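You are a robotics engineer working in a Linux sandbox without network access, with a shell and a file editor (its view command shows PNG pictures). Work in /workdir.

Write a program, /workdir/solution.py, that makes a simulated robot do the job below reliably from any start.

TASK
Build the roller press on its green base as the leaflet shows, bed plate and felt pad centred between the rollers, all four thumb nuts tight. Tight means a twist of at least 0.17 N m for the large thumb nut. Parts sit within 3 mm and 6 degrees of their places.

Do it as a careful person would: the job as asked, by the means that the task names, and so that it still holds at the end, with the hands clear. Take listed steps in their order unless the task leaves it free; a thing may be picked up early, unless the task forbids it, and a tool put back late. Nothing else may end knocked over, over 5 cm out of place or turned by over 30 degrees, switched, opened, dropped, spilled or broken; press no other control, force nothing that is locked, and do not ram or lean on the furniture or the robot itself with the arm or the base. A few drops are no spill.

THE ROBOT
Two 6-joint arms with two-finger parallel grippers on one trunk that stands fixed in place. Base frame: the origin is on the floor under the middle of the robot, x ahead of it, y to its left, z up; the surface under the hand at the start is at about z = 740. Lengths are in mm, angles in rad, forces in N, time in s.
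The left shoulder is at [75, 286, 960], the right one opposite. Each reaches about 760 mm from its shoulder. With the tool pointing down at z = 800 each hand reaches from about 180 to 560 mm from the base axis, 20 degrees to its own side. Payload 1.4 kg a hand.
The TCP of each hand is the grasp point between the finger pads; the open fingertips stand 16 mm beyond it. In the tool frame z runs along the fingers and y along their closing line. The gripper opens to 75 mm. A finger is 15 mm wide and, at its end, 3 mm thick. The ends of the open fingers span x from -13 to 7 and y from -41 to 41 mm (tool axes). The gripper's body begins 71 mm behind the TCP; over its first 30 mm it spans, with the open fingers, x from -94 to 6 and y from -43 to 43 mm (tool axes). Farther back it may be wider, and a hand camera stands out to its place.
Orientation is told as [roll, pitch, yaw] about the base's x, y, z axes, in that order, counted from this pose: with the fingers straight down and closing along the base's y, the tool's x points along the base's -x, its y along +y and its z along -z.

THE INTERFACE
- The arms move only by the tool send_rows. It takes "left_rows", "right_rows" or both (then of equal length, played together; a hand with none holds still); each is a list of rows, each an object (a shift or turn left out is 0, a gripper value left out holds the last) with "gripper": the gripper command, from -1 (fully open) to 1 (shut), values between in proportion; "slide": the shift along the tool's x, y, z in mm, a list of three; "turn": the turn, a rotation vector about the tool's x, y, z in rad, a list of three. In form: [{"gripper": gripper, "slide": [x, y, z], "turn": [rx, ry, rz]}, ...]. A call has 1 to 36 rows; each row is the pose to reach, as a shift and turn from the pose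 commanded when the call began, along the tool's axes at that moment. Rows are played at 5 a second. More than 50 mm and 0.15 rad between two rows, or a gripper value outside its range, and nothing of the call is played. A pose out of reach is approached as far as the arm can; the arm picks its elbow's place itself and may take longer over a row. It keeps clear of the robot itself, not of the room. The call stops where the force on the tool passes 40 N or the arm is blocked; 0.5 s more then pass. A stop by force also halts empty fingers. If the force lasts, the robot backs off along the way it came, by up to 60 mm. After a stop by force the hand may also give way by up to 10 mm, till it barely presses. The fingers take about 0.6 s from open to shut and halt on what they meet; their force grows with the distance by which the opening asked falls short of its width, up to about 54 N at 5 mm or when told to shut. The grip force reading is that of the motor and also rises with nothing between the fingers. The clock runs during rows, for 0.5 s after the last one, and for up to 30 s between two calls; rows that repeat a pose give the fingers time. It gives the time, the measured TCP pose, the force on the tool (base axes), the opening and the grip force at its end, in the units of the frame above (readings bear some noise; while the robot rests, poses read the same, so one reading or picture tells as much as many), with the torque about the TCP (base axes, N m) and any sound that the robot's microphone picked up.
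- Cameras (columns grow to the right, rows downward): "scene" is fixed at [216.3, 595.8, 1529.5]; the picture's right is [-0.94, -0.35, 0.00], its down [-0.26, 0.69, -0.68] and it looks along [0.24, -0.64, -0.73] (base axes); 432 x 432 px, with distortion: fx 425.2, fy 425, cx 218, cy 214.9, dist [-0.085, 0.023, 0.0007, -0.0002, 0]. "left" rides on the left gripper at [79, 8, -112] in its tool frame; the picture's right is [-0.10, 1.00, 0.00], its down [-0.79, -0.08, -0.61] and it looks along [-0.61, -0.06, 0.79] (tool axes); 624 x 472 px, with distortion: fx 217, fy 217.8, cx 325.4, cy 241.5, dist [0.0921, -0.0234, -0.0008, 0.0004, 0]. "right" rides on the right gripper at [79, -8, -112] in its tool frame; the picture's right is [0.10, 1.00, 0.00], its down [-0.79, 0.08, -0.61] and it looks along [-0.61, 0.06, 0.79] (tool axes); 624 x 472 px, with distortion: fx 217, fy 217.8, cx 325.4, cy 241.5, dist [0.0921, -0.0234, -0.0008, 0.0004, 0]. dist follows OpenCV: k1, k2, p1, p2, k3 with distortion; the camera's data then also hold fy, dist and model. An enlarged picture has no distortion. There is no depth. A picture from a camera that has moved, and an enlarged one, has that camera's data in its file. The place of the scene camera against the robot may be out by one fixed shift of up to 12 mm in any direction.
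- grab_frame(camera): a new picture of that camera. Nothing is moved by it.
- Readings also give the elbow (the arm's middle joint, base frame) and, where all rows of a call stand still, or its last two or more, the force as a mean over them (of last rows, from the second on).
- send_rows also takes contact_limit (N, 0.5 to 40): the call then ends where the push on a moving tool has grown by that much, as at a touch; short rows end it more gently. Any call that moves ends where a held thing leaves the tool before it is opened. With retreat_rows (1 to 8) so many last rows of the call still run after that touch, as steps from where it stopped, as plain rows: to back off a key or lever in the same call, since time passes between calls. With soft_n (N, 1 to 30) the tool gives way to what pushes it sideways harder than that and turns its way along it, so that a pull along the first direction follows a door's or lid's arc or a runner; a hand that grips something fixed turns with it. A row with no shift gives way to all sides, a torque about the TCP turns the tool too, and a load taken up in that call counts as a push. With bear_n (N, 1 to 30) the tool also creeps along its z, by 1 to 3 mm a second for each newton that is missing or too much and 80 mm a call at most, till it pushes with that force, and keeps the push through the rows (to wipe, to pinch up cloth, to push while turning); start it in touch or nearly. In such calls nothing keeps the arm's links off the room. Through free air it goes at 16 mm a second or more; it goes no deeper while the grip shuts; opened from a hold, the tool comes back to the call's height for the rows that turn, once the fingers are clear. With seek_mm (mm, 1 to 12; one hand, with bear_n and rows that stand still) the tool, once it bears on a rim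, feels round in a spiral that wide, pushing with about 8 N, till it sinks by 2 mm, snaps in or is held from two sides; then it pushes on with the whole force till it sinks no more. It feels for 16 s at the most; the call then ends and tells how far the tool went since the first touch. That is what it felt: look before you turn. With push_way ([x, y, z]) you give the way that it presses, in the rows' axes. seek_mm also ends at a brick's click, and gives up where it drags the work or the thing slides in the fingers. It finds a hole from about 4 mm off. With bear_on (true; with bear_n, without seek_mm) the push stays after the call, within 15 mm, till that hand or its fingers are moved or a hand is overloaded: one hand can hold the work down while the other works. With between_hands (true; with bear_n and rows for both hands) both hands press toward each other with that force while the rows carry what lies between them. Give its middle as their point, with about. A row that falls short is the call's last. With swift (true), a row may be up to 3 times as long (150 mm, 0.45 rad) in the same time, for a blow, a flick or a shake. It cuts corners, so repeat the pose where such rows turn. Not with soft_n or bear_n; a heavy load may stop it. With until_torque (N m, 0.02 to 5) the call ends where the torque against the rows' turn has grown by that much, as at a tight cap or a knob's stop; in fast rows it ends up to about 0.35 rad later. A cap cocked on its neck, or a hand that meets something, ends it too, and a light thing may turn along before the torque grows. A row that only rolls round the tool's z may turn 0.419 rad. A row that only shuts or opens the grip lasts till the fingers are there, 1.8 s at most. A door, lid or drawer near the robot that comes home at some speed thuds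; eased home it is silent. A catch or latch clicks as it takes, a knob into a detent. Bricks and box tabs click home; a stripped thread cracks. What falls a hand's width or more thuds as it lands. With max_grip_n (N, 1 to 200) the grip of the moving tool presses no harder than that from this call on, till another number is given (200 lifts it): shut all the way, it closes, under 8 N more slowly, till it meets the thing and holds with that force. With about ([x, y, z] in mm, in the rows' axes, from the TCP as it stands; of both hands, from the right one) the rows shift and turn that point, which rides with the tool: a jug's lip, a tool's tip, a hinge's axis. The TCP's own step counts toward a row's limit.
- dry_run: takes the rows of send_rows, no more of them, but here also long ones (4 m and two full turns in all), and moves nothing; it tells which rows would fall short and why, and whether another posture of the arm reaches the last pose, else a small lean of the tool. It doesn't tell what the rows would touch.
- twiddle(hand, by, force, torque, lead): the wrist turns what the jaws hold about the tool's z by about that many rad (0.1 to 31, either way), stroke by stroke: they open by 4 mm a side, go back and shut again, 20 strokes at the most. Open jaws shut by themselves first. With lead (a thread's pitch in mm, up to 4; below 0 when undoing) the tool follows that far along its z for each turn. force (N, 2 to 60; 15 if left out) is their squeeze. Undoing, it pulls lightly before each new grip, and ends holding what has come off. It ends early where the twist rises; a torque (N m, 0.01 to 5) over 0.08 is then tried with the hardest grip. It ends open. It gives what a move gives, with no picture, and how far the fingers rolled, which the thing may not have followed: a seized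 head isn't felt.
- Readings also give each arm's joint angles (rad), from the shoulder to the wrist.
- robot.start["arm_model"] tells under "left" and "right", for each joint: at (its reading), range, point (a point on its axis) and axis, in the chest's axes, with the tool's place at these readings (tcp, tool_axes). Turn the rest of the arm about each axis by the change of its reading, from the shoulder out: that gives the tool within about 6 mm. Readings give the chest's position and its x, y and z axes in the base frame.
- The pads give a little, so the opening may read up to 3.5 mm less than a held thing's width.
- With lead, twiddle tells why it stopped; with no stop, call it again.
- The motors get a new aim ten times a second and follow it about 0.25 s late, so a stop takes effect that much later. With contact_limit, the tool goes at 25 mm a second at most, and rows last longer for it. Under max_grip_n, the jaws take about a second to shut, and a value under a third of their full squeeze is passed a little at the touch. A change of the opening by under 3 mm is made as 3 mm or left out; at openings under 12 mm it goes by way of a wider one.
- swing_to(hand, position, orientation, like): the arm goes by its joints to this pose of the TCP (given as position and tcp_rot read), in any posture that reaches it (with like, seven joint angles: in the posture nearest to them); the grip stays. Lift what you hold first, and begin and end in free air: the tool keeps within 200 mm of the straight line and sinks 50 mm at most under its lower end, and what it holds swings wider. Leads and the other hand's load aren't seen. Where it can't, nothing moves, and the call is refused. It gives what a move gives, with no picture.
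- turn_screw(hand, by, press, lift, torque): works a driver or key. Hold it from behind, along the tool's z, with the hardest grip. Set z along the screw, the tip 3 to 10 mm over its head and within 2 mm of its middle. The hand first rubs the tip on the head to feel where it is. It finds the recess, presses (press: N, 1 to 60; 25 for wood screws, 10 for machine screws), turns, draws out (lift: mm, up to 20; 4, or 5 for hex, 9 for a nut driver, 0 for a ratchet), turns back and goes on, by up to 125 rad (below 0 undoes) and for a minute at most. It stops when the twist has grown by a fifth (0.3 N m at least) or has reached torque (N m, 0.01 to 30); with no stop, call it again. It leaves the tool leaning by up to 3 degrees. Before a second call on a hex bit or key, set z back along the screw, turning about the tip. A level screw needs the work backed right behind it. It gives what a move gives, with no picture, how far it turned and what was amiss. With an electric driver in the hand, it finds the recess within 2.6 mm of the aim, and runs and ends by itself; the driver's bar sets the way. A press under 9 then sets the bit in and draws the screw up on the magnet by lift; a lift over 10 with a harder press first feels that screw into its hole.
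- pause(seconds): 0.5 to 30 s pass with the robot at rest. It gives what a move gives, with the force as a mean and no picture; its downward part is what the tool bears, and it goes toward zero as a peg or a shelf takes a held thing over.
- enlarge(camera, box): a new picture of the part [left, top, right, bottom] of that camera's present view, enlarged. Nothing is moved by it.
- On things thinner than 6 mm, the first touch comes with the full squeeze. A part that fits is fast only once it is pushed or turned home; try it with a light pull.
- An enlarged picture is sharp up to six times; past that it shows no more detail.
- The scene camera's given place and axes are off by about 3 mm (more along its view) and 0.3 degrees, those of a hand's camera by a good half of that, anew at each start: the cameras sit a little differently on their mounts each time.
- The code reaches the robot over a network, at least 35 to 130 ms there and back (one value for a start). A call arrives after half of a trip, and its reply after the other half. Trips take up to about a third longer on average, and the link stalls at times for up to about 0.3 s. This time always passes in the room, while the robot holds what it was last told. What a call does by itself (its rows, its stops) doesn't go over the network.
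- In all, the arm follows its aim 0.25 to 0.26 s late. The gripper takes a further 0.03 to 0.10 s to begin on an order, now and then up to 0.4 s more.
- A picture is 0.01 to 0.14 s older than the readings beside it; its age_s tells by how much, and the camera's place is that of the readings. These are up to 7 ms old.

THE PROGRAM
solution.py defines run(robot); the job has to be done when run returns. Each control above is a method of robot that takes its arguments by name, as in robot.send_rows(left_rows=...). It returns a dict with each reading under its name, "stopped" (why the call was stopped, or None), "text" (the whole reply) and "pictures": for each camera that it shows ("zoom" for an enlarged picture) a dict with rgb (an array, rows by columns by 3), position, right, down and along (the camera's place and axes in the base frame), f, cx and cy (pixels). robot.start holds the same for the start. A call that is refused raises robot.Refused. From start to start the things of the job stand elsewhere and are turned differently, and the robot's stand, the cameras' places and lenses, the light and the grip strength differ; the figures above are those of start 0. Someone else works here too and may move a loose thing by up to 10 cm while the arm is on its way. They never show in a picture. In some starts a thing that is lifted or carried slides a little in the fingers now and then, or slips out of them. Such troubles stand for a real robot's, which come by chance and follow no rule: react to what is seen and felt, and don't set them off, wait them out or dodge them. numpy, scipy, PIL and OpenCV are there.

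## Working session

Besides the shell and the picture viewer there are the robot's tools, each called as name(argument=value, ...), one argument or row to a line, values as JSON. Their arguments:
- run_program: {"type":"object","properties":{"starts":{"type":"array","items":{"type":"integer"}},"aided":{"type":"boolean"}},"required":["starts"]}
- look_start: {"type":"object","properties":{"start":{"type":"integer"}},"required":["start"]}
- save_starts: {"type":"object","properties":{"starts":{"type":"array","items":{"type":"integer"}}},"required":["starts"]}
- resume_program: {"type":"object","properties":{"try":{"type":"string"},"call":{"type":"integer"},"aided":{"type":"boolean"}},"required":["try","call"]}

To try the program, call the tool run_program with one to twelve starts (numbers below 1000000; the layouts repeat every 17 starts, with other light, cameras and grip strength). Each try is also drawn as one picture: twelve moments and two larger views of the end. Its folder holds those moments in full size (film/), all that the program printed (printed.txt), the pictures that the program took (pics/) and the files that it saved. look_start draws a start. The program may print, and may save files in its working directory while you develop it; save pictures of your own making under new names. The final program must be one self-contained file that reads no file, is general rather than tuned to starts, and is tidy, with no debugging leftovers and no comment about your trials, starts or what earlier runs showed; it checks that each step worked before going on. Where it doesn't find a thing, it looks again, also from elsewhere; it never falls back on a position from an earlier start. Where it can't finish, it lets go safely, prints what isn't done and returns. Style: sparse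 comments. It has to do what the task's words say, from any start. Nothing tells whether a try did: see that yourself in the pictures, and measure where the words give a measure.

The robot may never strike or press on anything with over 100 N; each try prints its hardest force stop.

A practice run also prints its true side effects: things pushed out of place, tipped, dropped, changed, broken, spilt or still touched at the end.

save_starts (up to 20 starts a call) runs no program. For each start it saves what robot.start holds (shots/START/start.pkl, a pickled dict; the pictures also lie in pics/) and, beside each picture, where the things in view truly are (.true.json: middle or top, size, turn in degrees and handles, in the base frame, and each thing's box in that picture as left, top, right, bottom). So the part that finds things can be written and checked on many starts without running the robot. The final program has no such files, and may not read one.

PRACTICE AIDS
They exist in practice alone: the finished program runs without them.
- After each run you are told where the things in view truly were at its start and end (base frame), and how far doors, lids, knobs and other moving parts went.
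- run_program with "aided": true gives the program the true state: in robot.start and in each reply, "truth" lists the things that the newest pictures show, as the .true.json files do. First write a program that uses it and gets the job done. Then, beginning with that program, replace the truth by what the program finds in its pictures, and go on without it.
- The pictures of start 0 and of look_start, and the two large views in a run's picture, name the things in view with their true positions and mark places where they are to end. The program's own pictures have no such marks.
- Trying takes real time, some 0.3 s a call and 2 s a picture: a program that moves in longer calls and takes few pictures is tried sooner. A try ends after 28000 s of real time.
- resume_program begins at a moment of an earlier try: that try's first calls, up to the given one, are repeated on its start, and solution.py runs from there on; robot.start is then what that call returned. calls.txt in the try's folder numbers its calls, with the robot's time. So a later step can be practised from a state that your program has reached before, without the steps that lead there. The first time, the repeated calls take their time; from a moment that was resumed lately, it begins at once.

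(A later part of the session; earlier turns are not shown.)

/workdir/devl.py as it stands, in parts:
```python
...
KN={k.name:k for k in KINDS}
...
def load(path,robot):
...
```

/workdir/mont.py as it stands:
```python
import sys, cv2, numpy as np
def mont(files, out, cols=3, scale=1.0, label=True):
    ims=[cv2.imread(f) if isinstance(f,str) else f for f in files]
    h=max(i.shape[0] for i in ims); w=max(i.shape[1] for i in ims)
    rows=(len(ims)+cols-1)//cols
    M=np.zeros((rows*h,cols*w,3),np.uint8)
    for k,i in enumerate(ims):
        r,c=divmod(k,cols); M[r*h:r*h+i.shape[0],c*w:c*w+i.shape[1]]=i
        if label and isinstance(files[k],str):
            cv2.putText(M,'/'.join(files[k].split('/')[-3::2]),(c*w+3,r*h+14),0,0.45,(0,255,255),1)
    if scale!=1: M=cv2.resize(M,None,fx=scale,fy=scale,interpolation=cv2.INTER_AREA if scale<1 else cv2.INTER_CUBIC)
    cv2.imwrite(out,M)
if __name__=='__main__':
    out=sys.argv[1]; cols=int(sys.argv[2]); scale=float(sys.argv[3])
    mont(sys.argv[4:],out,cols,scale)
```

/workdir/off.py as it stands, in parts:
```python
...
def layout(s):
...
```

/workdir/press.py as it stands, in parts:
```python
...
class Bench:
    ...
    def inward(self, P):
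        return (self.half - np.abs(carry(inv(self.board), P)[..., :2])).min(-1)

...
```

```bash
cd /workdir; ./lq 039 3 | sed -n '121,$p' | grep -Ev "^ {3}(base|held|gripped)" | head -70; ./lg 039 7 | grep align | awk '{print}' | sed -n '1,30p' | cut -c1-100
```

```text
   seated 1.54 [-2.4 0.1] [0 0 0 20 19 0]
   measure 0.74 115.48 [-1.2 0.1 -0.5] [-0 0.011 -0.007]
STEP centre 844.8
   measure 0.5 115.02 [0.3 0.9 0] [-0 0 -0.002]
  sheet [-0.2 0.5 65] 0.01
   measure 0.51 180.77 [-0.9 -0.2 -0] [0 -0 0.001]
  sheet [-2.2 -0.6 59] 0.01
 adjust 5.42 l w56/75 40°/1.99>40°/1.99 @[409 6 808]
   moved [-0.7 -1.1 1.9] [0.003 0.014 -0.001]
   measure 0.62 112.9 [1.1 -0.5 -0] [0 0 -0.014]
  sheet [0.9 0.1 65] -0.0
   measure 0.57 137.38 [0.3 0.2 -0] [-0 0 -0.012]
  sheet [0.3 0.2 59] -0.01
STEP deliver red bar 905.8
 plan 5.68 [300 -151.3 752.7] r w14/38 9°/2.37>10°/0.97 d3
   refit 0.86 0.83 [-1 0.9 0.3] [0.001 -0.009 -0.008]
   entered 3.7 -1.78 [-0.3 -0.1]
   WIGGLED 20.4 26.01 [0.4 1.2]
   entered 2.3 -2.14 [-0.7 0.7]
   WIGGLED 20.4 24.7 [0.2 -1.1]
   WIGGLED 3 24.39 [0.3 -1.3]
   entered 1.17 -3.88 [-2.1 -0.1]
   WIGGLED 20.4 24.28 [1.2 -2.3]
   WIGGLED 3 23.6 [1.4 -2.1]
   entered 8.53 -2.96 [-1.2 1.5]
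   WIGGLED 20.4 23.9 [0.2 -2]
   WIGGLED 3 23.91 [0.9 -2.2]
 TROUBLE the red bar does not go to its seat
STEP deliver red bar 1113.3
 plan 4.05 [308.4 -180.6 753.9] r w14/38 20°/2.42>20°/1.17 d3
   refit 0.83 0.7 [0.2 0.6 -0.8] [0.006 0.001 -0.005]
   entered 7.91 -3.13 [-0.7 3.9]
   WIGGLED 20.4 24.46 [0.9 0.2]
   WIGGLED 3 -1.63 [2 0.2]
   seated -4.63 [2 0.2] [-7 23 -26 24 -6 -18]
   measure 0.66 101.63 [-0.2 0 0.4] [0.001 0.003 0.017]
STEP deliver red bar 1202.8
 plan 1000000.0 [591.1 -145 744.3] 
 TROUBLE no way to handle the red bar
STEP deliver red bar 1202.8
 plan 1000000.0 [591.1 -145 744.3] 
 TROUBLE no way to handle the red bar
STEP deliver red bar 1209.2
 plan 1000000.0 [591.1 -145 744.3] 
 TROUBLE no way to handle the red bar
STEP deliver red bar 1213.4
 plan 1000000.0 [591.1 -145 744.3] 
 TROUBLE no way to handle the red bar
STEP deliver red bar 1217.6
 plan 1000000.0 [591.1 -145 744.3] 
 TROUBLE no way to handle the red bar
ply['clock'])
  File "/workdir/press.py", line 1974, in build
  File "/workdir/devl.py", line 155, in persist
  File "/workdir/press.py", line 1954, in persist
  File "/workdir/press.py", line 1814, in deliver
  File "/workdir/press.py", line 1804, in convey
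press.Trouble: no way to handle the red bar

      align [-0.7 0.5 -0.5 -1.6 2.6 4.8] 0.6 [1 20 -14 -12 1 7] [0 -0 -1 -2 0 -2]
      align [-1 0.7 -1.1 2.6 4.6 -1.7] 1.1 [0 21 14 -11 -0 -7] [0 0 -1 -2 0 -1]
      align [1 -2.9 0.9 -9.2 -6.8 -2.9] 3.1 [-4 -21 15 -21 16 -0] [0 0 -1 -7 0 0]
      align [0.6 -0.7 0.8 -5.8 -3 -0.4] 0.9 [0 -2 2 -16 22 1] [0 0 -1 -9 0 0]
      align [-0.2 -1.9 0.5 -3.6 1 -1.9] 4.8 [-4 19 16 -16 2 -1] [0 -1 -0 -11 0 0]
      align [1.1 -2.3 0.9 -5.6 -3.9 -1.8] 6.4 [-1 -0 1 -24 21 1] [0 -1 -0 -11 0 0]
      align [1 -2.4 0.8 -5.6 -3.9 -2.3] 6.6 [-1 0 -0 -24 20 0] [0 -1 -0 -11 0 0]
      align [1.3 -2.1 0.8 -5.6 -3.9 -1.4] 6.2 [0 0 0 -24 21 0] [0 -1 -0 -11 0 0]
      align [-0.1 -1.9 0.6 -0.2 -1.5 -2.7] 4.7 [-1 -0 -1 -16 15 0] [0 -1 -0 -12 0 0]
      align [-0.4 -1.2 0.3 2.4 0.8 -0.9] 3.3 [-1 0 -1 -15 20 -1] [0 -1 -0 -12 0 0]
      align [-0.9 -1.2 0.1 0.6 0.5 -4.1] 3.7 [-0 -1 4 -4 21 -13] [0 -1 -0 -12 0 0]
      align [0.2 0.1 0.4 0.5 2.3 -1] 0.6 [2 1 -3 4 22 0] [0 -1 -0 -12 0 0]
     TRUTH aligned [0 0 65] 0.0 23
      align [0.1 -1 1.7 1.3 1.3 -2] 1.3 [-1 22 12 -14 12 2] [0 1 -3 -10 0 0]
      align [-2.1 2.1 -2.2 5.2 8.4 3.9] 2.1 [5 22 15 -9 11 8] [-0 2 -2 1 -2 -1]
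      align [3.2 -0.2 1.2 -5.5 -12.9 -1] 2.2 [1 19 2 4 -13 -8] [-0 0 -2 -5 -2 -1]
      align [-0.6 -0.9 1.4 -3.2 3.5 -2.4] 0.9 [-1 2 -2 -6 -15 -2] [-0 0 -2 -2 -2 -1]
      align [-0.6 0.5 -1.3 -3.7 8.7 2.9] 1.2 [2 23 9 -2 17 9] [-0 3 -7 3 -2 -1]
      align [-0.8 1.8 -1.3 -2.7 4.4 7.3] 2.0 [6 25 -22 18 0 -3] [0 3 -2 -2 0 0]
      align [0.7 -0.4 0.5 -10.5 -6.8 2.8] 0.9 [1 21 2 -11 -12 -14] [0 2 -2 -2 1 0]
      align [-1.6 0.9 -3.7 -4.8 3.3 5.8] 5.2 [6 24 15 -8 14 -11] [0 4 -1 -2 2 0]
      align [-0.1 1.2 -1.6 -7.1 -3.7 1.2] 3.3 [3 23 2 -2 -13 -10] [0 5 -1 -2 3 -1]
      align [1.1 0.2 -1.5 -12.1 -2.3 -8.3] 3.2 [1 2 -1 2 -12 -8] [0 5 -1 -2 3 0]
      align [1.3 -0.2 -2 -15.7 -7.1 -3.7] 3.7 [1 0 -1 -10 19 9] [0 5 -1 -2 3 -0]
      align [-0.2 -1.3 -2.4 -17 0.4 -4.8] 3.8 [-0 -0 1 -5 16 1] [0 5 -1 -1 3 -0]
      align [-0.7 -1 -3.1 -16.4 5.7 -7.1] 4.0 [-0 27 -0 0 17 15] [0 5 -1 -1 3 -0]
      align [-0.9 -0.7 -2.8 -17 -0.4 -1.2] 3.5 [1 29 1 -1 18 9] [0 5 -1 -1 3 -0]
      align [0.9 -1.5 -0.3 -15.3 -6.1 -4.2] 4.4 [-1 23 -0 0 1 0] [0 5 -1 -1 3 -0]
      align [-0.2 0.2 1 -11.6 -6.5 0.8] 1.4 [1 2 -1 1 18 -1] [0 5 -1 -1 3 -0]
     TRUTH aligned [1 1 68] 1.0 1
```

View /workdir/runs/039_start8/film.png

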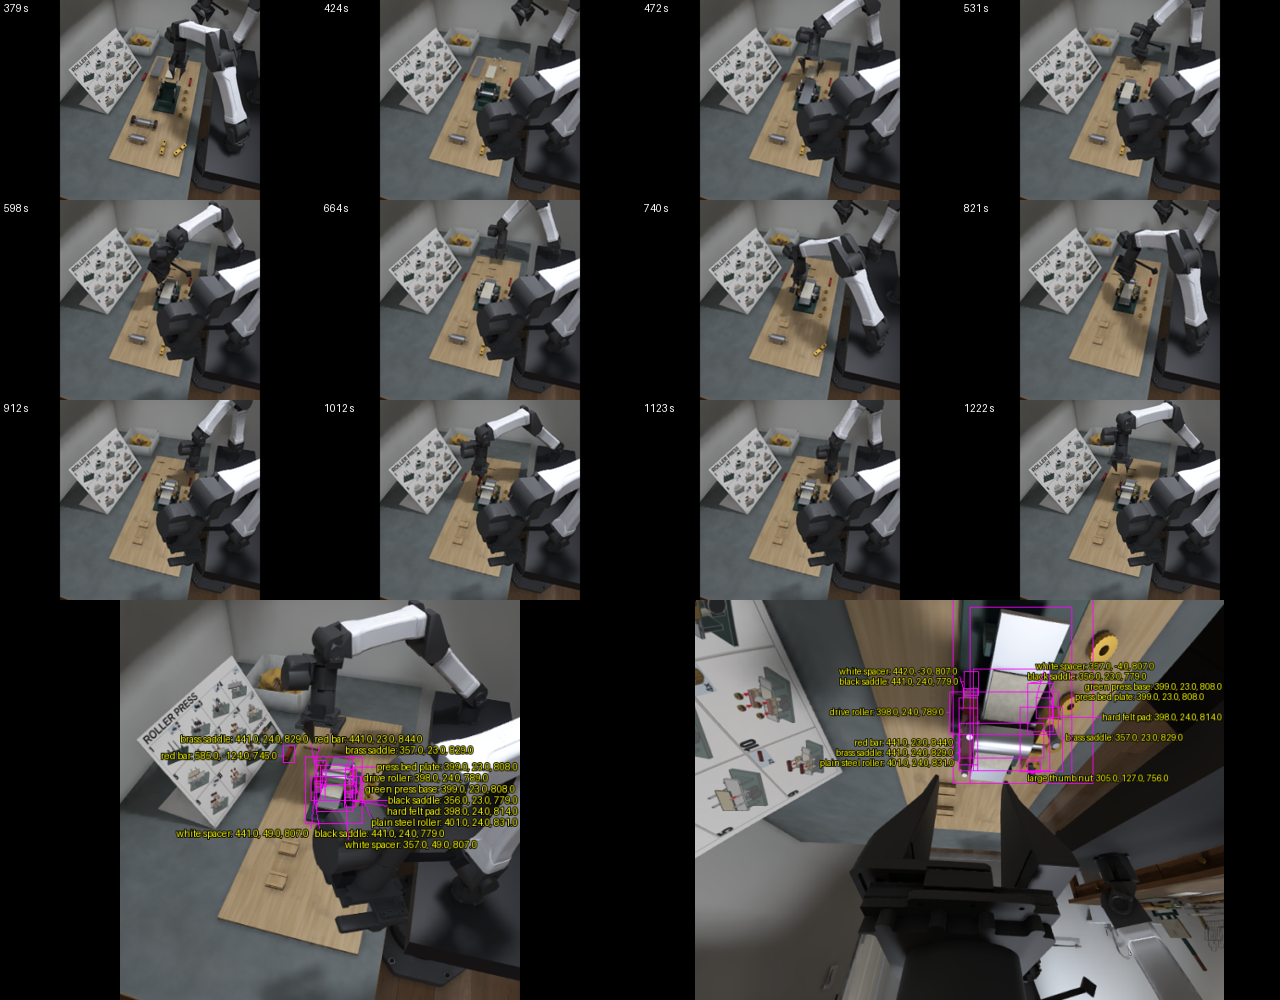

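```bash
cd /workdir; ./lg 039 5 | sed -n '/red bar 905/,/red bar 1202/p' | grep -Ev "look|blob" | grep -Ev "TRUTH.* -?[0-9]+ (30|58|80)\]" | cut -c1-110 | head -50; ls runs/03[345]*/*.ck | tr '\n' ' '; python - <<'E'
import pickle,glob
from devl import *
for f in sorted(glob.glob('runs/039_start8/dbg/*.pkl'))[-26:]:
    d=pickle.load(open(f,'rb')); print(f[-7:-4],d[1][:3],d[4],end=' | ')
E
```

```text
STEP deliver red bar 905.8
 plan 5.68 [300 -151.3 752.7] r w14/38 9°/2.37>10°/0.97 d3
   refit 0.86 0.83 [-1 0.9 0.3] [0.001 -0.009 -0.008]
   gripped 13.6 50.1 [0.8 1.2 0.4] [0.001 0.004 -0.002]
   held 0.9 [1.1 -0 -0.8] [0.001 -0.007 -0.002] 13.6
   held 0.87 [0.4 0 -0.4] [0.002 -0.003 0.002] 13.6
   base 0.77 [-1.1 0.2 -0.2] [0.002 0.002 0]
     TRUTH aligned [2 42 124] 1.0 1
   entered 3.7 -1.78 [-0.3 -0.1]
   WIGGLED 20.4 26.01 [0.4 1.2]
   held 0.91 [0.5 0.1 0] [0.001 -0.019 0.001] 13.6
   base 0.69 [-1.9 -0.5 0.6] [0.002 0.004 0.002]
     TRUTH aligned [3 43 127] 0.0 1
   entered 2.3 -2.14 [-0.7 0.7]
   WIGGLED 20.4 24.7 [0.2 -1.1]
   WIGGLED 3 24.39 [0.3 -1.3]
   held 0.92 [0.3 0.1 -0.1] [0.001 -0.013 -0.001] 13.6
   base 0.69 [-1.9 -0.6 0.9] [0.002 0.004 0.002]
     TRUTH aligned [4 44 131] 0.0 0
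   entered 1.17 -3.88 [-2.1 -0.1]
   WIGGLED 20.4 24.28 [1.2 -2.3]
   WIGGLED 3 23.6 [1.4 -2.1]
   held 0.92 [0.088 -0.017 0.051] [-0 -0.007 0.001] 13.6
   base 0.7 [-1.8 -1 0.8] [0.002 0.004 0.002]
     TRUTH aligned [5 42 124] 1.0 1
   entered 8.53 -2.96 [-1.2 1.5]
   WIGGLED 20.4 23.9 [0.2 -2]
   WIGGLED 3 23.91 [0.9 -2.2]
 TROUBLE the red bar does not go to its seat
STEP deliver red bar 1113.3
 plan 4.05 [308.4 -180.6 753.9] r w14/38 20°/2.42>20°/1.17 d3
   refit 0.83 0.7 [0.2 0.6 -0.8] [0.006 0.001 -0.005]
   gripped 13.3 50.3 [-0.1 0.5 -0.6] [-0.004 0.004 -0]
   held 0.98 [1.3 -0 -0.8] [-0 -0.012 -0.008] 13.3
   held 0.94 [0.3 0 -0.2] [0.001 -0.001 0.001] 13.3
   base 0.69 [0.1 0 0.8] [-0.003 -0.001 0.002]
     TRUTH aligned [3 39 129] 1.0 0
   entered 7.91 -3.13 [-0.7 3.9]
   WIGGLED 20.4 24.46 [0.9 0.2]
   WIGGLED 3 -1.63 [2 0.2]
   seated -4.63 [2 0.2] [-7 23 -26 24 -6 -18]
     TRUTH released [0 42 95] 2.0 0
   base 0.72 [-0.3 -0.6 -0.4] [-0 -0.003 -0.001]
   measure 0.66 101.63 [-0.2 0 0.4] [0.001 0.003 0.017]
STEP deliver red bar 1202.8
runs/035_start3/p.ck runs/035_start3/s0.ck runs/035_start3/s1.ck runs/035_start3/s2.ck runs/035_start3/s3.ck runs/035_start3/s4.ck runs/035_start7/p.ck runs/035_start7/s0.ck runs/035_start8/p.ck runs/035_start8/s0.ck runs/035_start8/s1.ck runs/035_start8/s2.ck runs/035_start8/s3.ck runs/035_start8/s4.ck 063 gre base | 064 gre base | 065 pla verify | 066 gre base | 067 har verify | 068 pre verify | 069 gre base | 070 gre base | 071 har verify | 072 pre verify | 073 red refit | 074 red held | 075 red held | 076 gre base | 077 red held | 078 gre base | 079 red held | 080 gre base | 081 red held | 082 gre base | 083 red refit | 084 red held | 085 red held | 086 gre base | 087 gre base | 088 red verify | 
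```

```bash
cd /workdir; d=runs/039_start8/dbg; python mont.py tmp/a.png 2 1 $d/075.jpg $d/076.jpg $d/079.jpg $d/080.jpg; ./lg 039 7 | sed -n '/red bar 905/,/red bar 1202/p' | grep align | cut -c1-100 | sed -n '3,26p'
```

```text
      align [3.6 -0.3 2.4 7.2 -10.8 -6.9] 9.2 [-6 -27 10 -12 8 11] [0 0 -3 -5 -2 0]
      align [1.4 1.5 2.7 15 0.8 1.2] 5.5 [-1 -21 -8 -9 8 10] [0 -0 -3 -4 -3 -0]
      align [-0.8 0.4 2 8 5.6 -0.3] 2.7 [0 -28 -1 -10 4 3] [0 -0 3 -5 -3 -0]
      align [0.3 -1.3 3 8.6 6.2 1.2] 4.0 [-2 -1 -2 4 -13 8] [0 -0 3 -5 -3 -1]
      align [-0.9 -0.8 1.8 5.4 7.9 2.2] 3.2 [1 -25 1 12 15 2] [0 -0 3 -5 -3 -1]
      align [1.7 0.7 2.6 11.6 0.1 2.9] 5.0 [-0 1 0 9 1 -1] [0 -0 -3 -5 -3 -1]
      align [-0.5 -1.4 1.8 4.8 8.3 0.1] 4.0 [-0 -27 -1 -7 1 -12] [0 -0 3 -3 -3 -1]
      align [0.5 -1.8 4.1 6.1 4.8 -4.5] 5.4 [-1 -3 -3 13 13 2] [0 -0 3 -3 -3 -1]
      align [1.5 1.7 3.8 13.9 -1.9 -2.1] 6.4 [1 -27 -2 7 16 14] [0 -0 3 -5 -3 -1]
      align [0.7 0.7 3.9 7.9 4.2 -7.3] 3.7 [1 -22 -10 -3 -8 17] [0 -1 3 -1 -3 -1]
     TRUTH aligned [2 42 124] 1.0 1
      align [3.1 -0.2 -0.3 -18.6 -2.8 -1.8] 7.9 [3 24 -18 9 9 10] [-1 1 -3 1 -3 -1]
      align [2 1 -0.4 -10.4 2.8 -0.8] 5.7 [1 0 3 -17 9 0] [-1 1 -3 1 -2 -1]
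      align [-1 1.6 -1.7 -15.4 6.1 2.5] 5.0 [3 -3 11 -19 14 2] [-1 1 -3 1 -2 -1]
      align [1.6 -0.7 -4.6 -21.5 3.7 -0.2] 5.5 [-1 4 1 -4 -10 -2] [-1 1 -3 1 -3 -1]
      align [1.9 1.3 2.5 -10.1 -7.9 -0.9] 6.2 [1 18 2 -17 11 2] [-1 -2 -3 1 -1 -1]
      align [0.8 0.2 2.4 -14.2 -4.5 0.6] 2.7 [0 -24 3 -11 2 -1] [-1 -2 -3 1 -1 -1]
      align [1.6 0.6 2.6 -11.6 -6.8 -4.8] 4.7 [-0 -27 1 1 0 -9] [-1 -2 -3 -4 -1 -0]
      align [-0.2 -0.8 2.5 -18.9 -0.9 -7.8] 2.9 [0 -25 -2 -4 14 16] [-1 -2 -3 -2 -1 -0]
      align [-0.6 -1.6 3.4 -17.8 4 1.2] 5.0 [-1 1 -6 7 9 9] [-1 -2 -3 -2 -2 -0]
      align [-0.5 -0.1 2.2 -14.9 0.7 5] 2.3 [1 -29 -0 6 14 -0] [-1 -2 3 -3 -2 -0]
     TRUTH aligned [3 43 127] 0.0 1
      align [1.6 1.8 -0.6 -9.9 -1.7 1.9] 6.0 [4 25 -23 11 -1 9] [-2 1 -3 1 -2 -1]
      align [2.7 2.2 -1.1 -8.7 -3.8 1.5] 8.7 [1 4 -4 -16 -11 1] [-2 1 -3 1 -2 -1]
```

View /workdir/tmp/a.png

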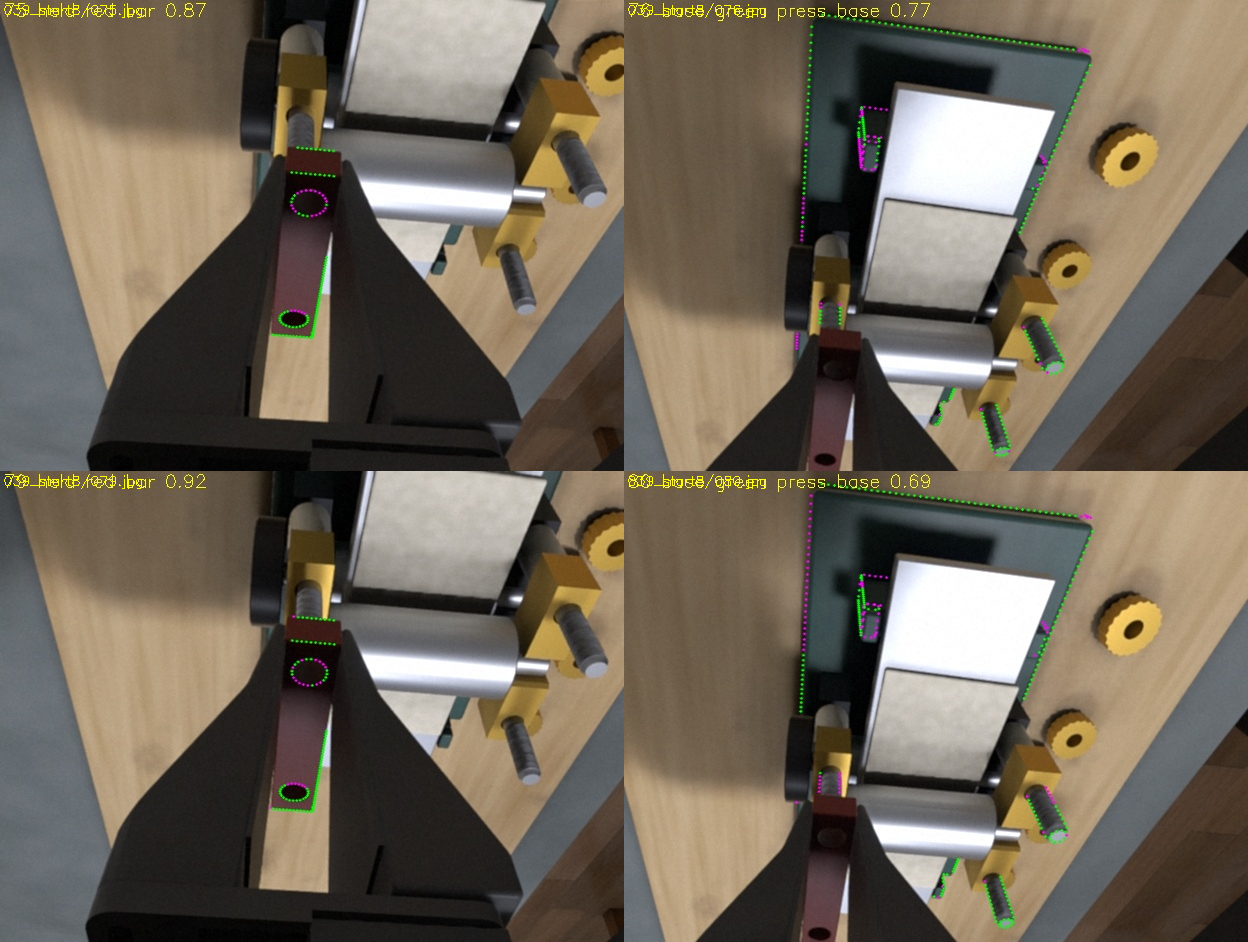

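```bash
cd /workdir; cat > tmp/x.py <<'E'
import sys; sys.path.insert(0,'/workdir')
from off import *
for s in range(17):
    seen={}
    for f in sorted(glob.glob(f'/workdir/shots/{s}/pics/*.true.json')):
        for t in json.load(open(f))['things']: seen[(t['name'],tuple(round(c) for c in t['centre']))]=t
    arms,bench=layout(s); o=[]
    for t in seen.values():
        n=t['name']; c=np.array(t['centre'])
        if n not in KN or 'base' in n or 'nut' in n: continue
        if t['tilt']>3 or t['foot_top_z'][0]<748 or (c[0]>560 and 'roller' not in n and 'plate' not in n) or c[1]>480:
            o.append('%s(%d,%d,z%d y%d t%d in%d)'%(n.split()[0][:3],*c,t['yaw'],t['tilt'],bench.inward(c)))
    print(s,'x0=%d'%(bench.board[0,3]+45),*o)
E
python tmp/x.py
```

```text
0 x0=555 bla(328,44,z747 y87 t90 in-15) bla(334,269,z762 y20 t10 in-9) pla(570,269,z773 y-90 t4 in107) whi(441,-418,z752 y-41 t0 in7) whi(681,-317,z752 y-172 t0 in-4)
1 x0=505 bla(272,258,z747 y-74 t90 in-21) pla(520,319,z773 y-90 t4 in107)
2 x0=555 pla(570,319,z773 y-90 t4 in107) whi(693,-292,z752 y36 t0 in-16)
3 x0=505 bla(280,420,z756 y-92 t0 in-13) bra(398,499,z759 y127 t0 in76) pla(520,419,z773 y-90 t4 in107)
4 x0=455 bla(241,302,z763 y1 t13 in-2) pla(470,369,z773 y-90 t4 in107) whi(599,-169,z752 y45 t0 in-22)
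5 x0=455 bra(245,371,z758 y170 t13 in2) pla(470,369,z773 y-90 t4 in107) whi(404,-328,z747 y-180 t90 in-3) whi(586,-202,z752 y-167 t0 in-9)
6 x0=455 bla(217,198,z747 y92 t90 in-26) red(590,-6,z745 y-69 t0 in-13) pla(470,419,z773 y-90 t4 in107) whi(272,-280,z747 y-174 t90 in-5)
7 x0=505 bla(283,369,z756 y-88 t0 in-10) bra(318,482,z759 y-17 t0 in25) bla(455,577,z765 y41 t0 in48) pla(520,469,z773 y-90 t4 in107)
8 x0=455 bla(230,185,z761 y47 t11 in-13) red(585,-124,z745 y90 t0 in-8) pla(470,319,z773 y-90 t4 in107)
9 x0=455 bla(213,340,z747 y119 t90 in-30) red(568,59,z754 y-157 t0 in9) bla(218,246,z747 y-60 t90 in-25) pla(470,419,z773 y-90 t4 in107)
10 x0=505 bla(285,167,z762 y25 t11 in-8) red(600,24,z754 y73 t0 in27) bla(283,254,z762 y-149 t11 in-10) pla(520,369,z773 y-90 t4 in107) whi(383,-331,z747 y10 t90 in-6)
11 x0=455 bla(237,242,z763 y-174 t11 in-6) bla(218,135,z747 y-119 t90 in-25) pla(470,369,z773 y-90 t4 in107)
12 x0=555 bla(331,172,z761 y-56 t12 in-12) bla(322,289,z747 y-107 t90 in-21) red(665,67,z754 y165 t0 in12) pla(570,369,z773 y-90 t4 in107) whi(570,-265,z761 y22 t0 in60)
13 x0=505 bla(270,325,z747 y82 t90 in-23) bra(413,489,z759 y176 t0 in86) red(647,-38,z745 y-96 t0 in-20) pla(520,419,z773 y-90 t4 in107) whi(388,-271,z752 y32 t0 in4) whi(637,-171,z752 y109 t0 in-10)
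14 x0=555 bla(342,219,z764 y164 t13 in-1) bra(341,454,z756 y109 t21 in-2) red(698,-46,z745 y-93 t0 in-21) bla(339,385,z763 y-14 t12 in-4) pla(570,419,z773 y-90 t4 in107) whi(681,-136,z752 y161 t0 in-4)
15 x0=505 bla(287,313,z763 y175 t11 in-6) bla(262,211,z747 y-108 t90 in-31) red(630,55,z751 y74 t20 in-3) pla(520,369,z773 y-90 t4 in107)
16 x0=555 bla(331,163,z762 y-144 t10 in-12) bla(321,-50,z747 y-70 t90 in-22) pla(570,319,z773 y-90 t4 in107)
```

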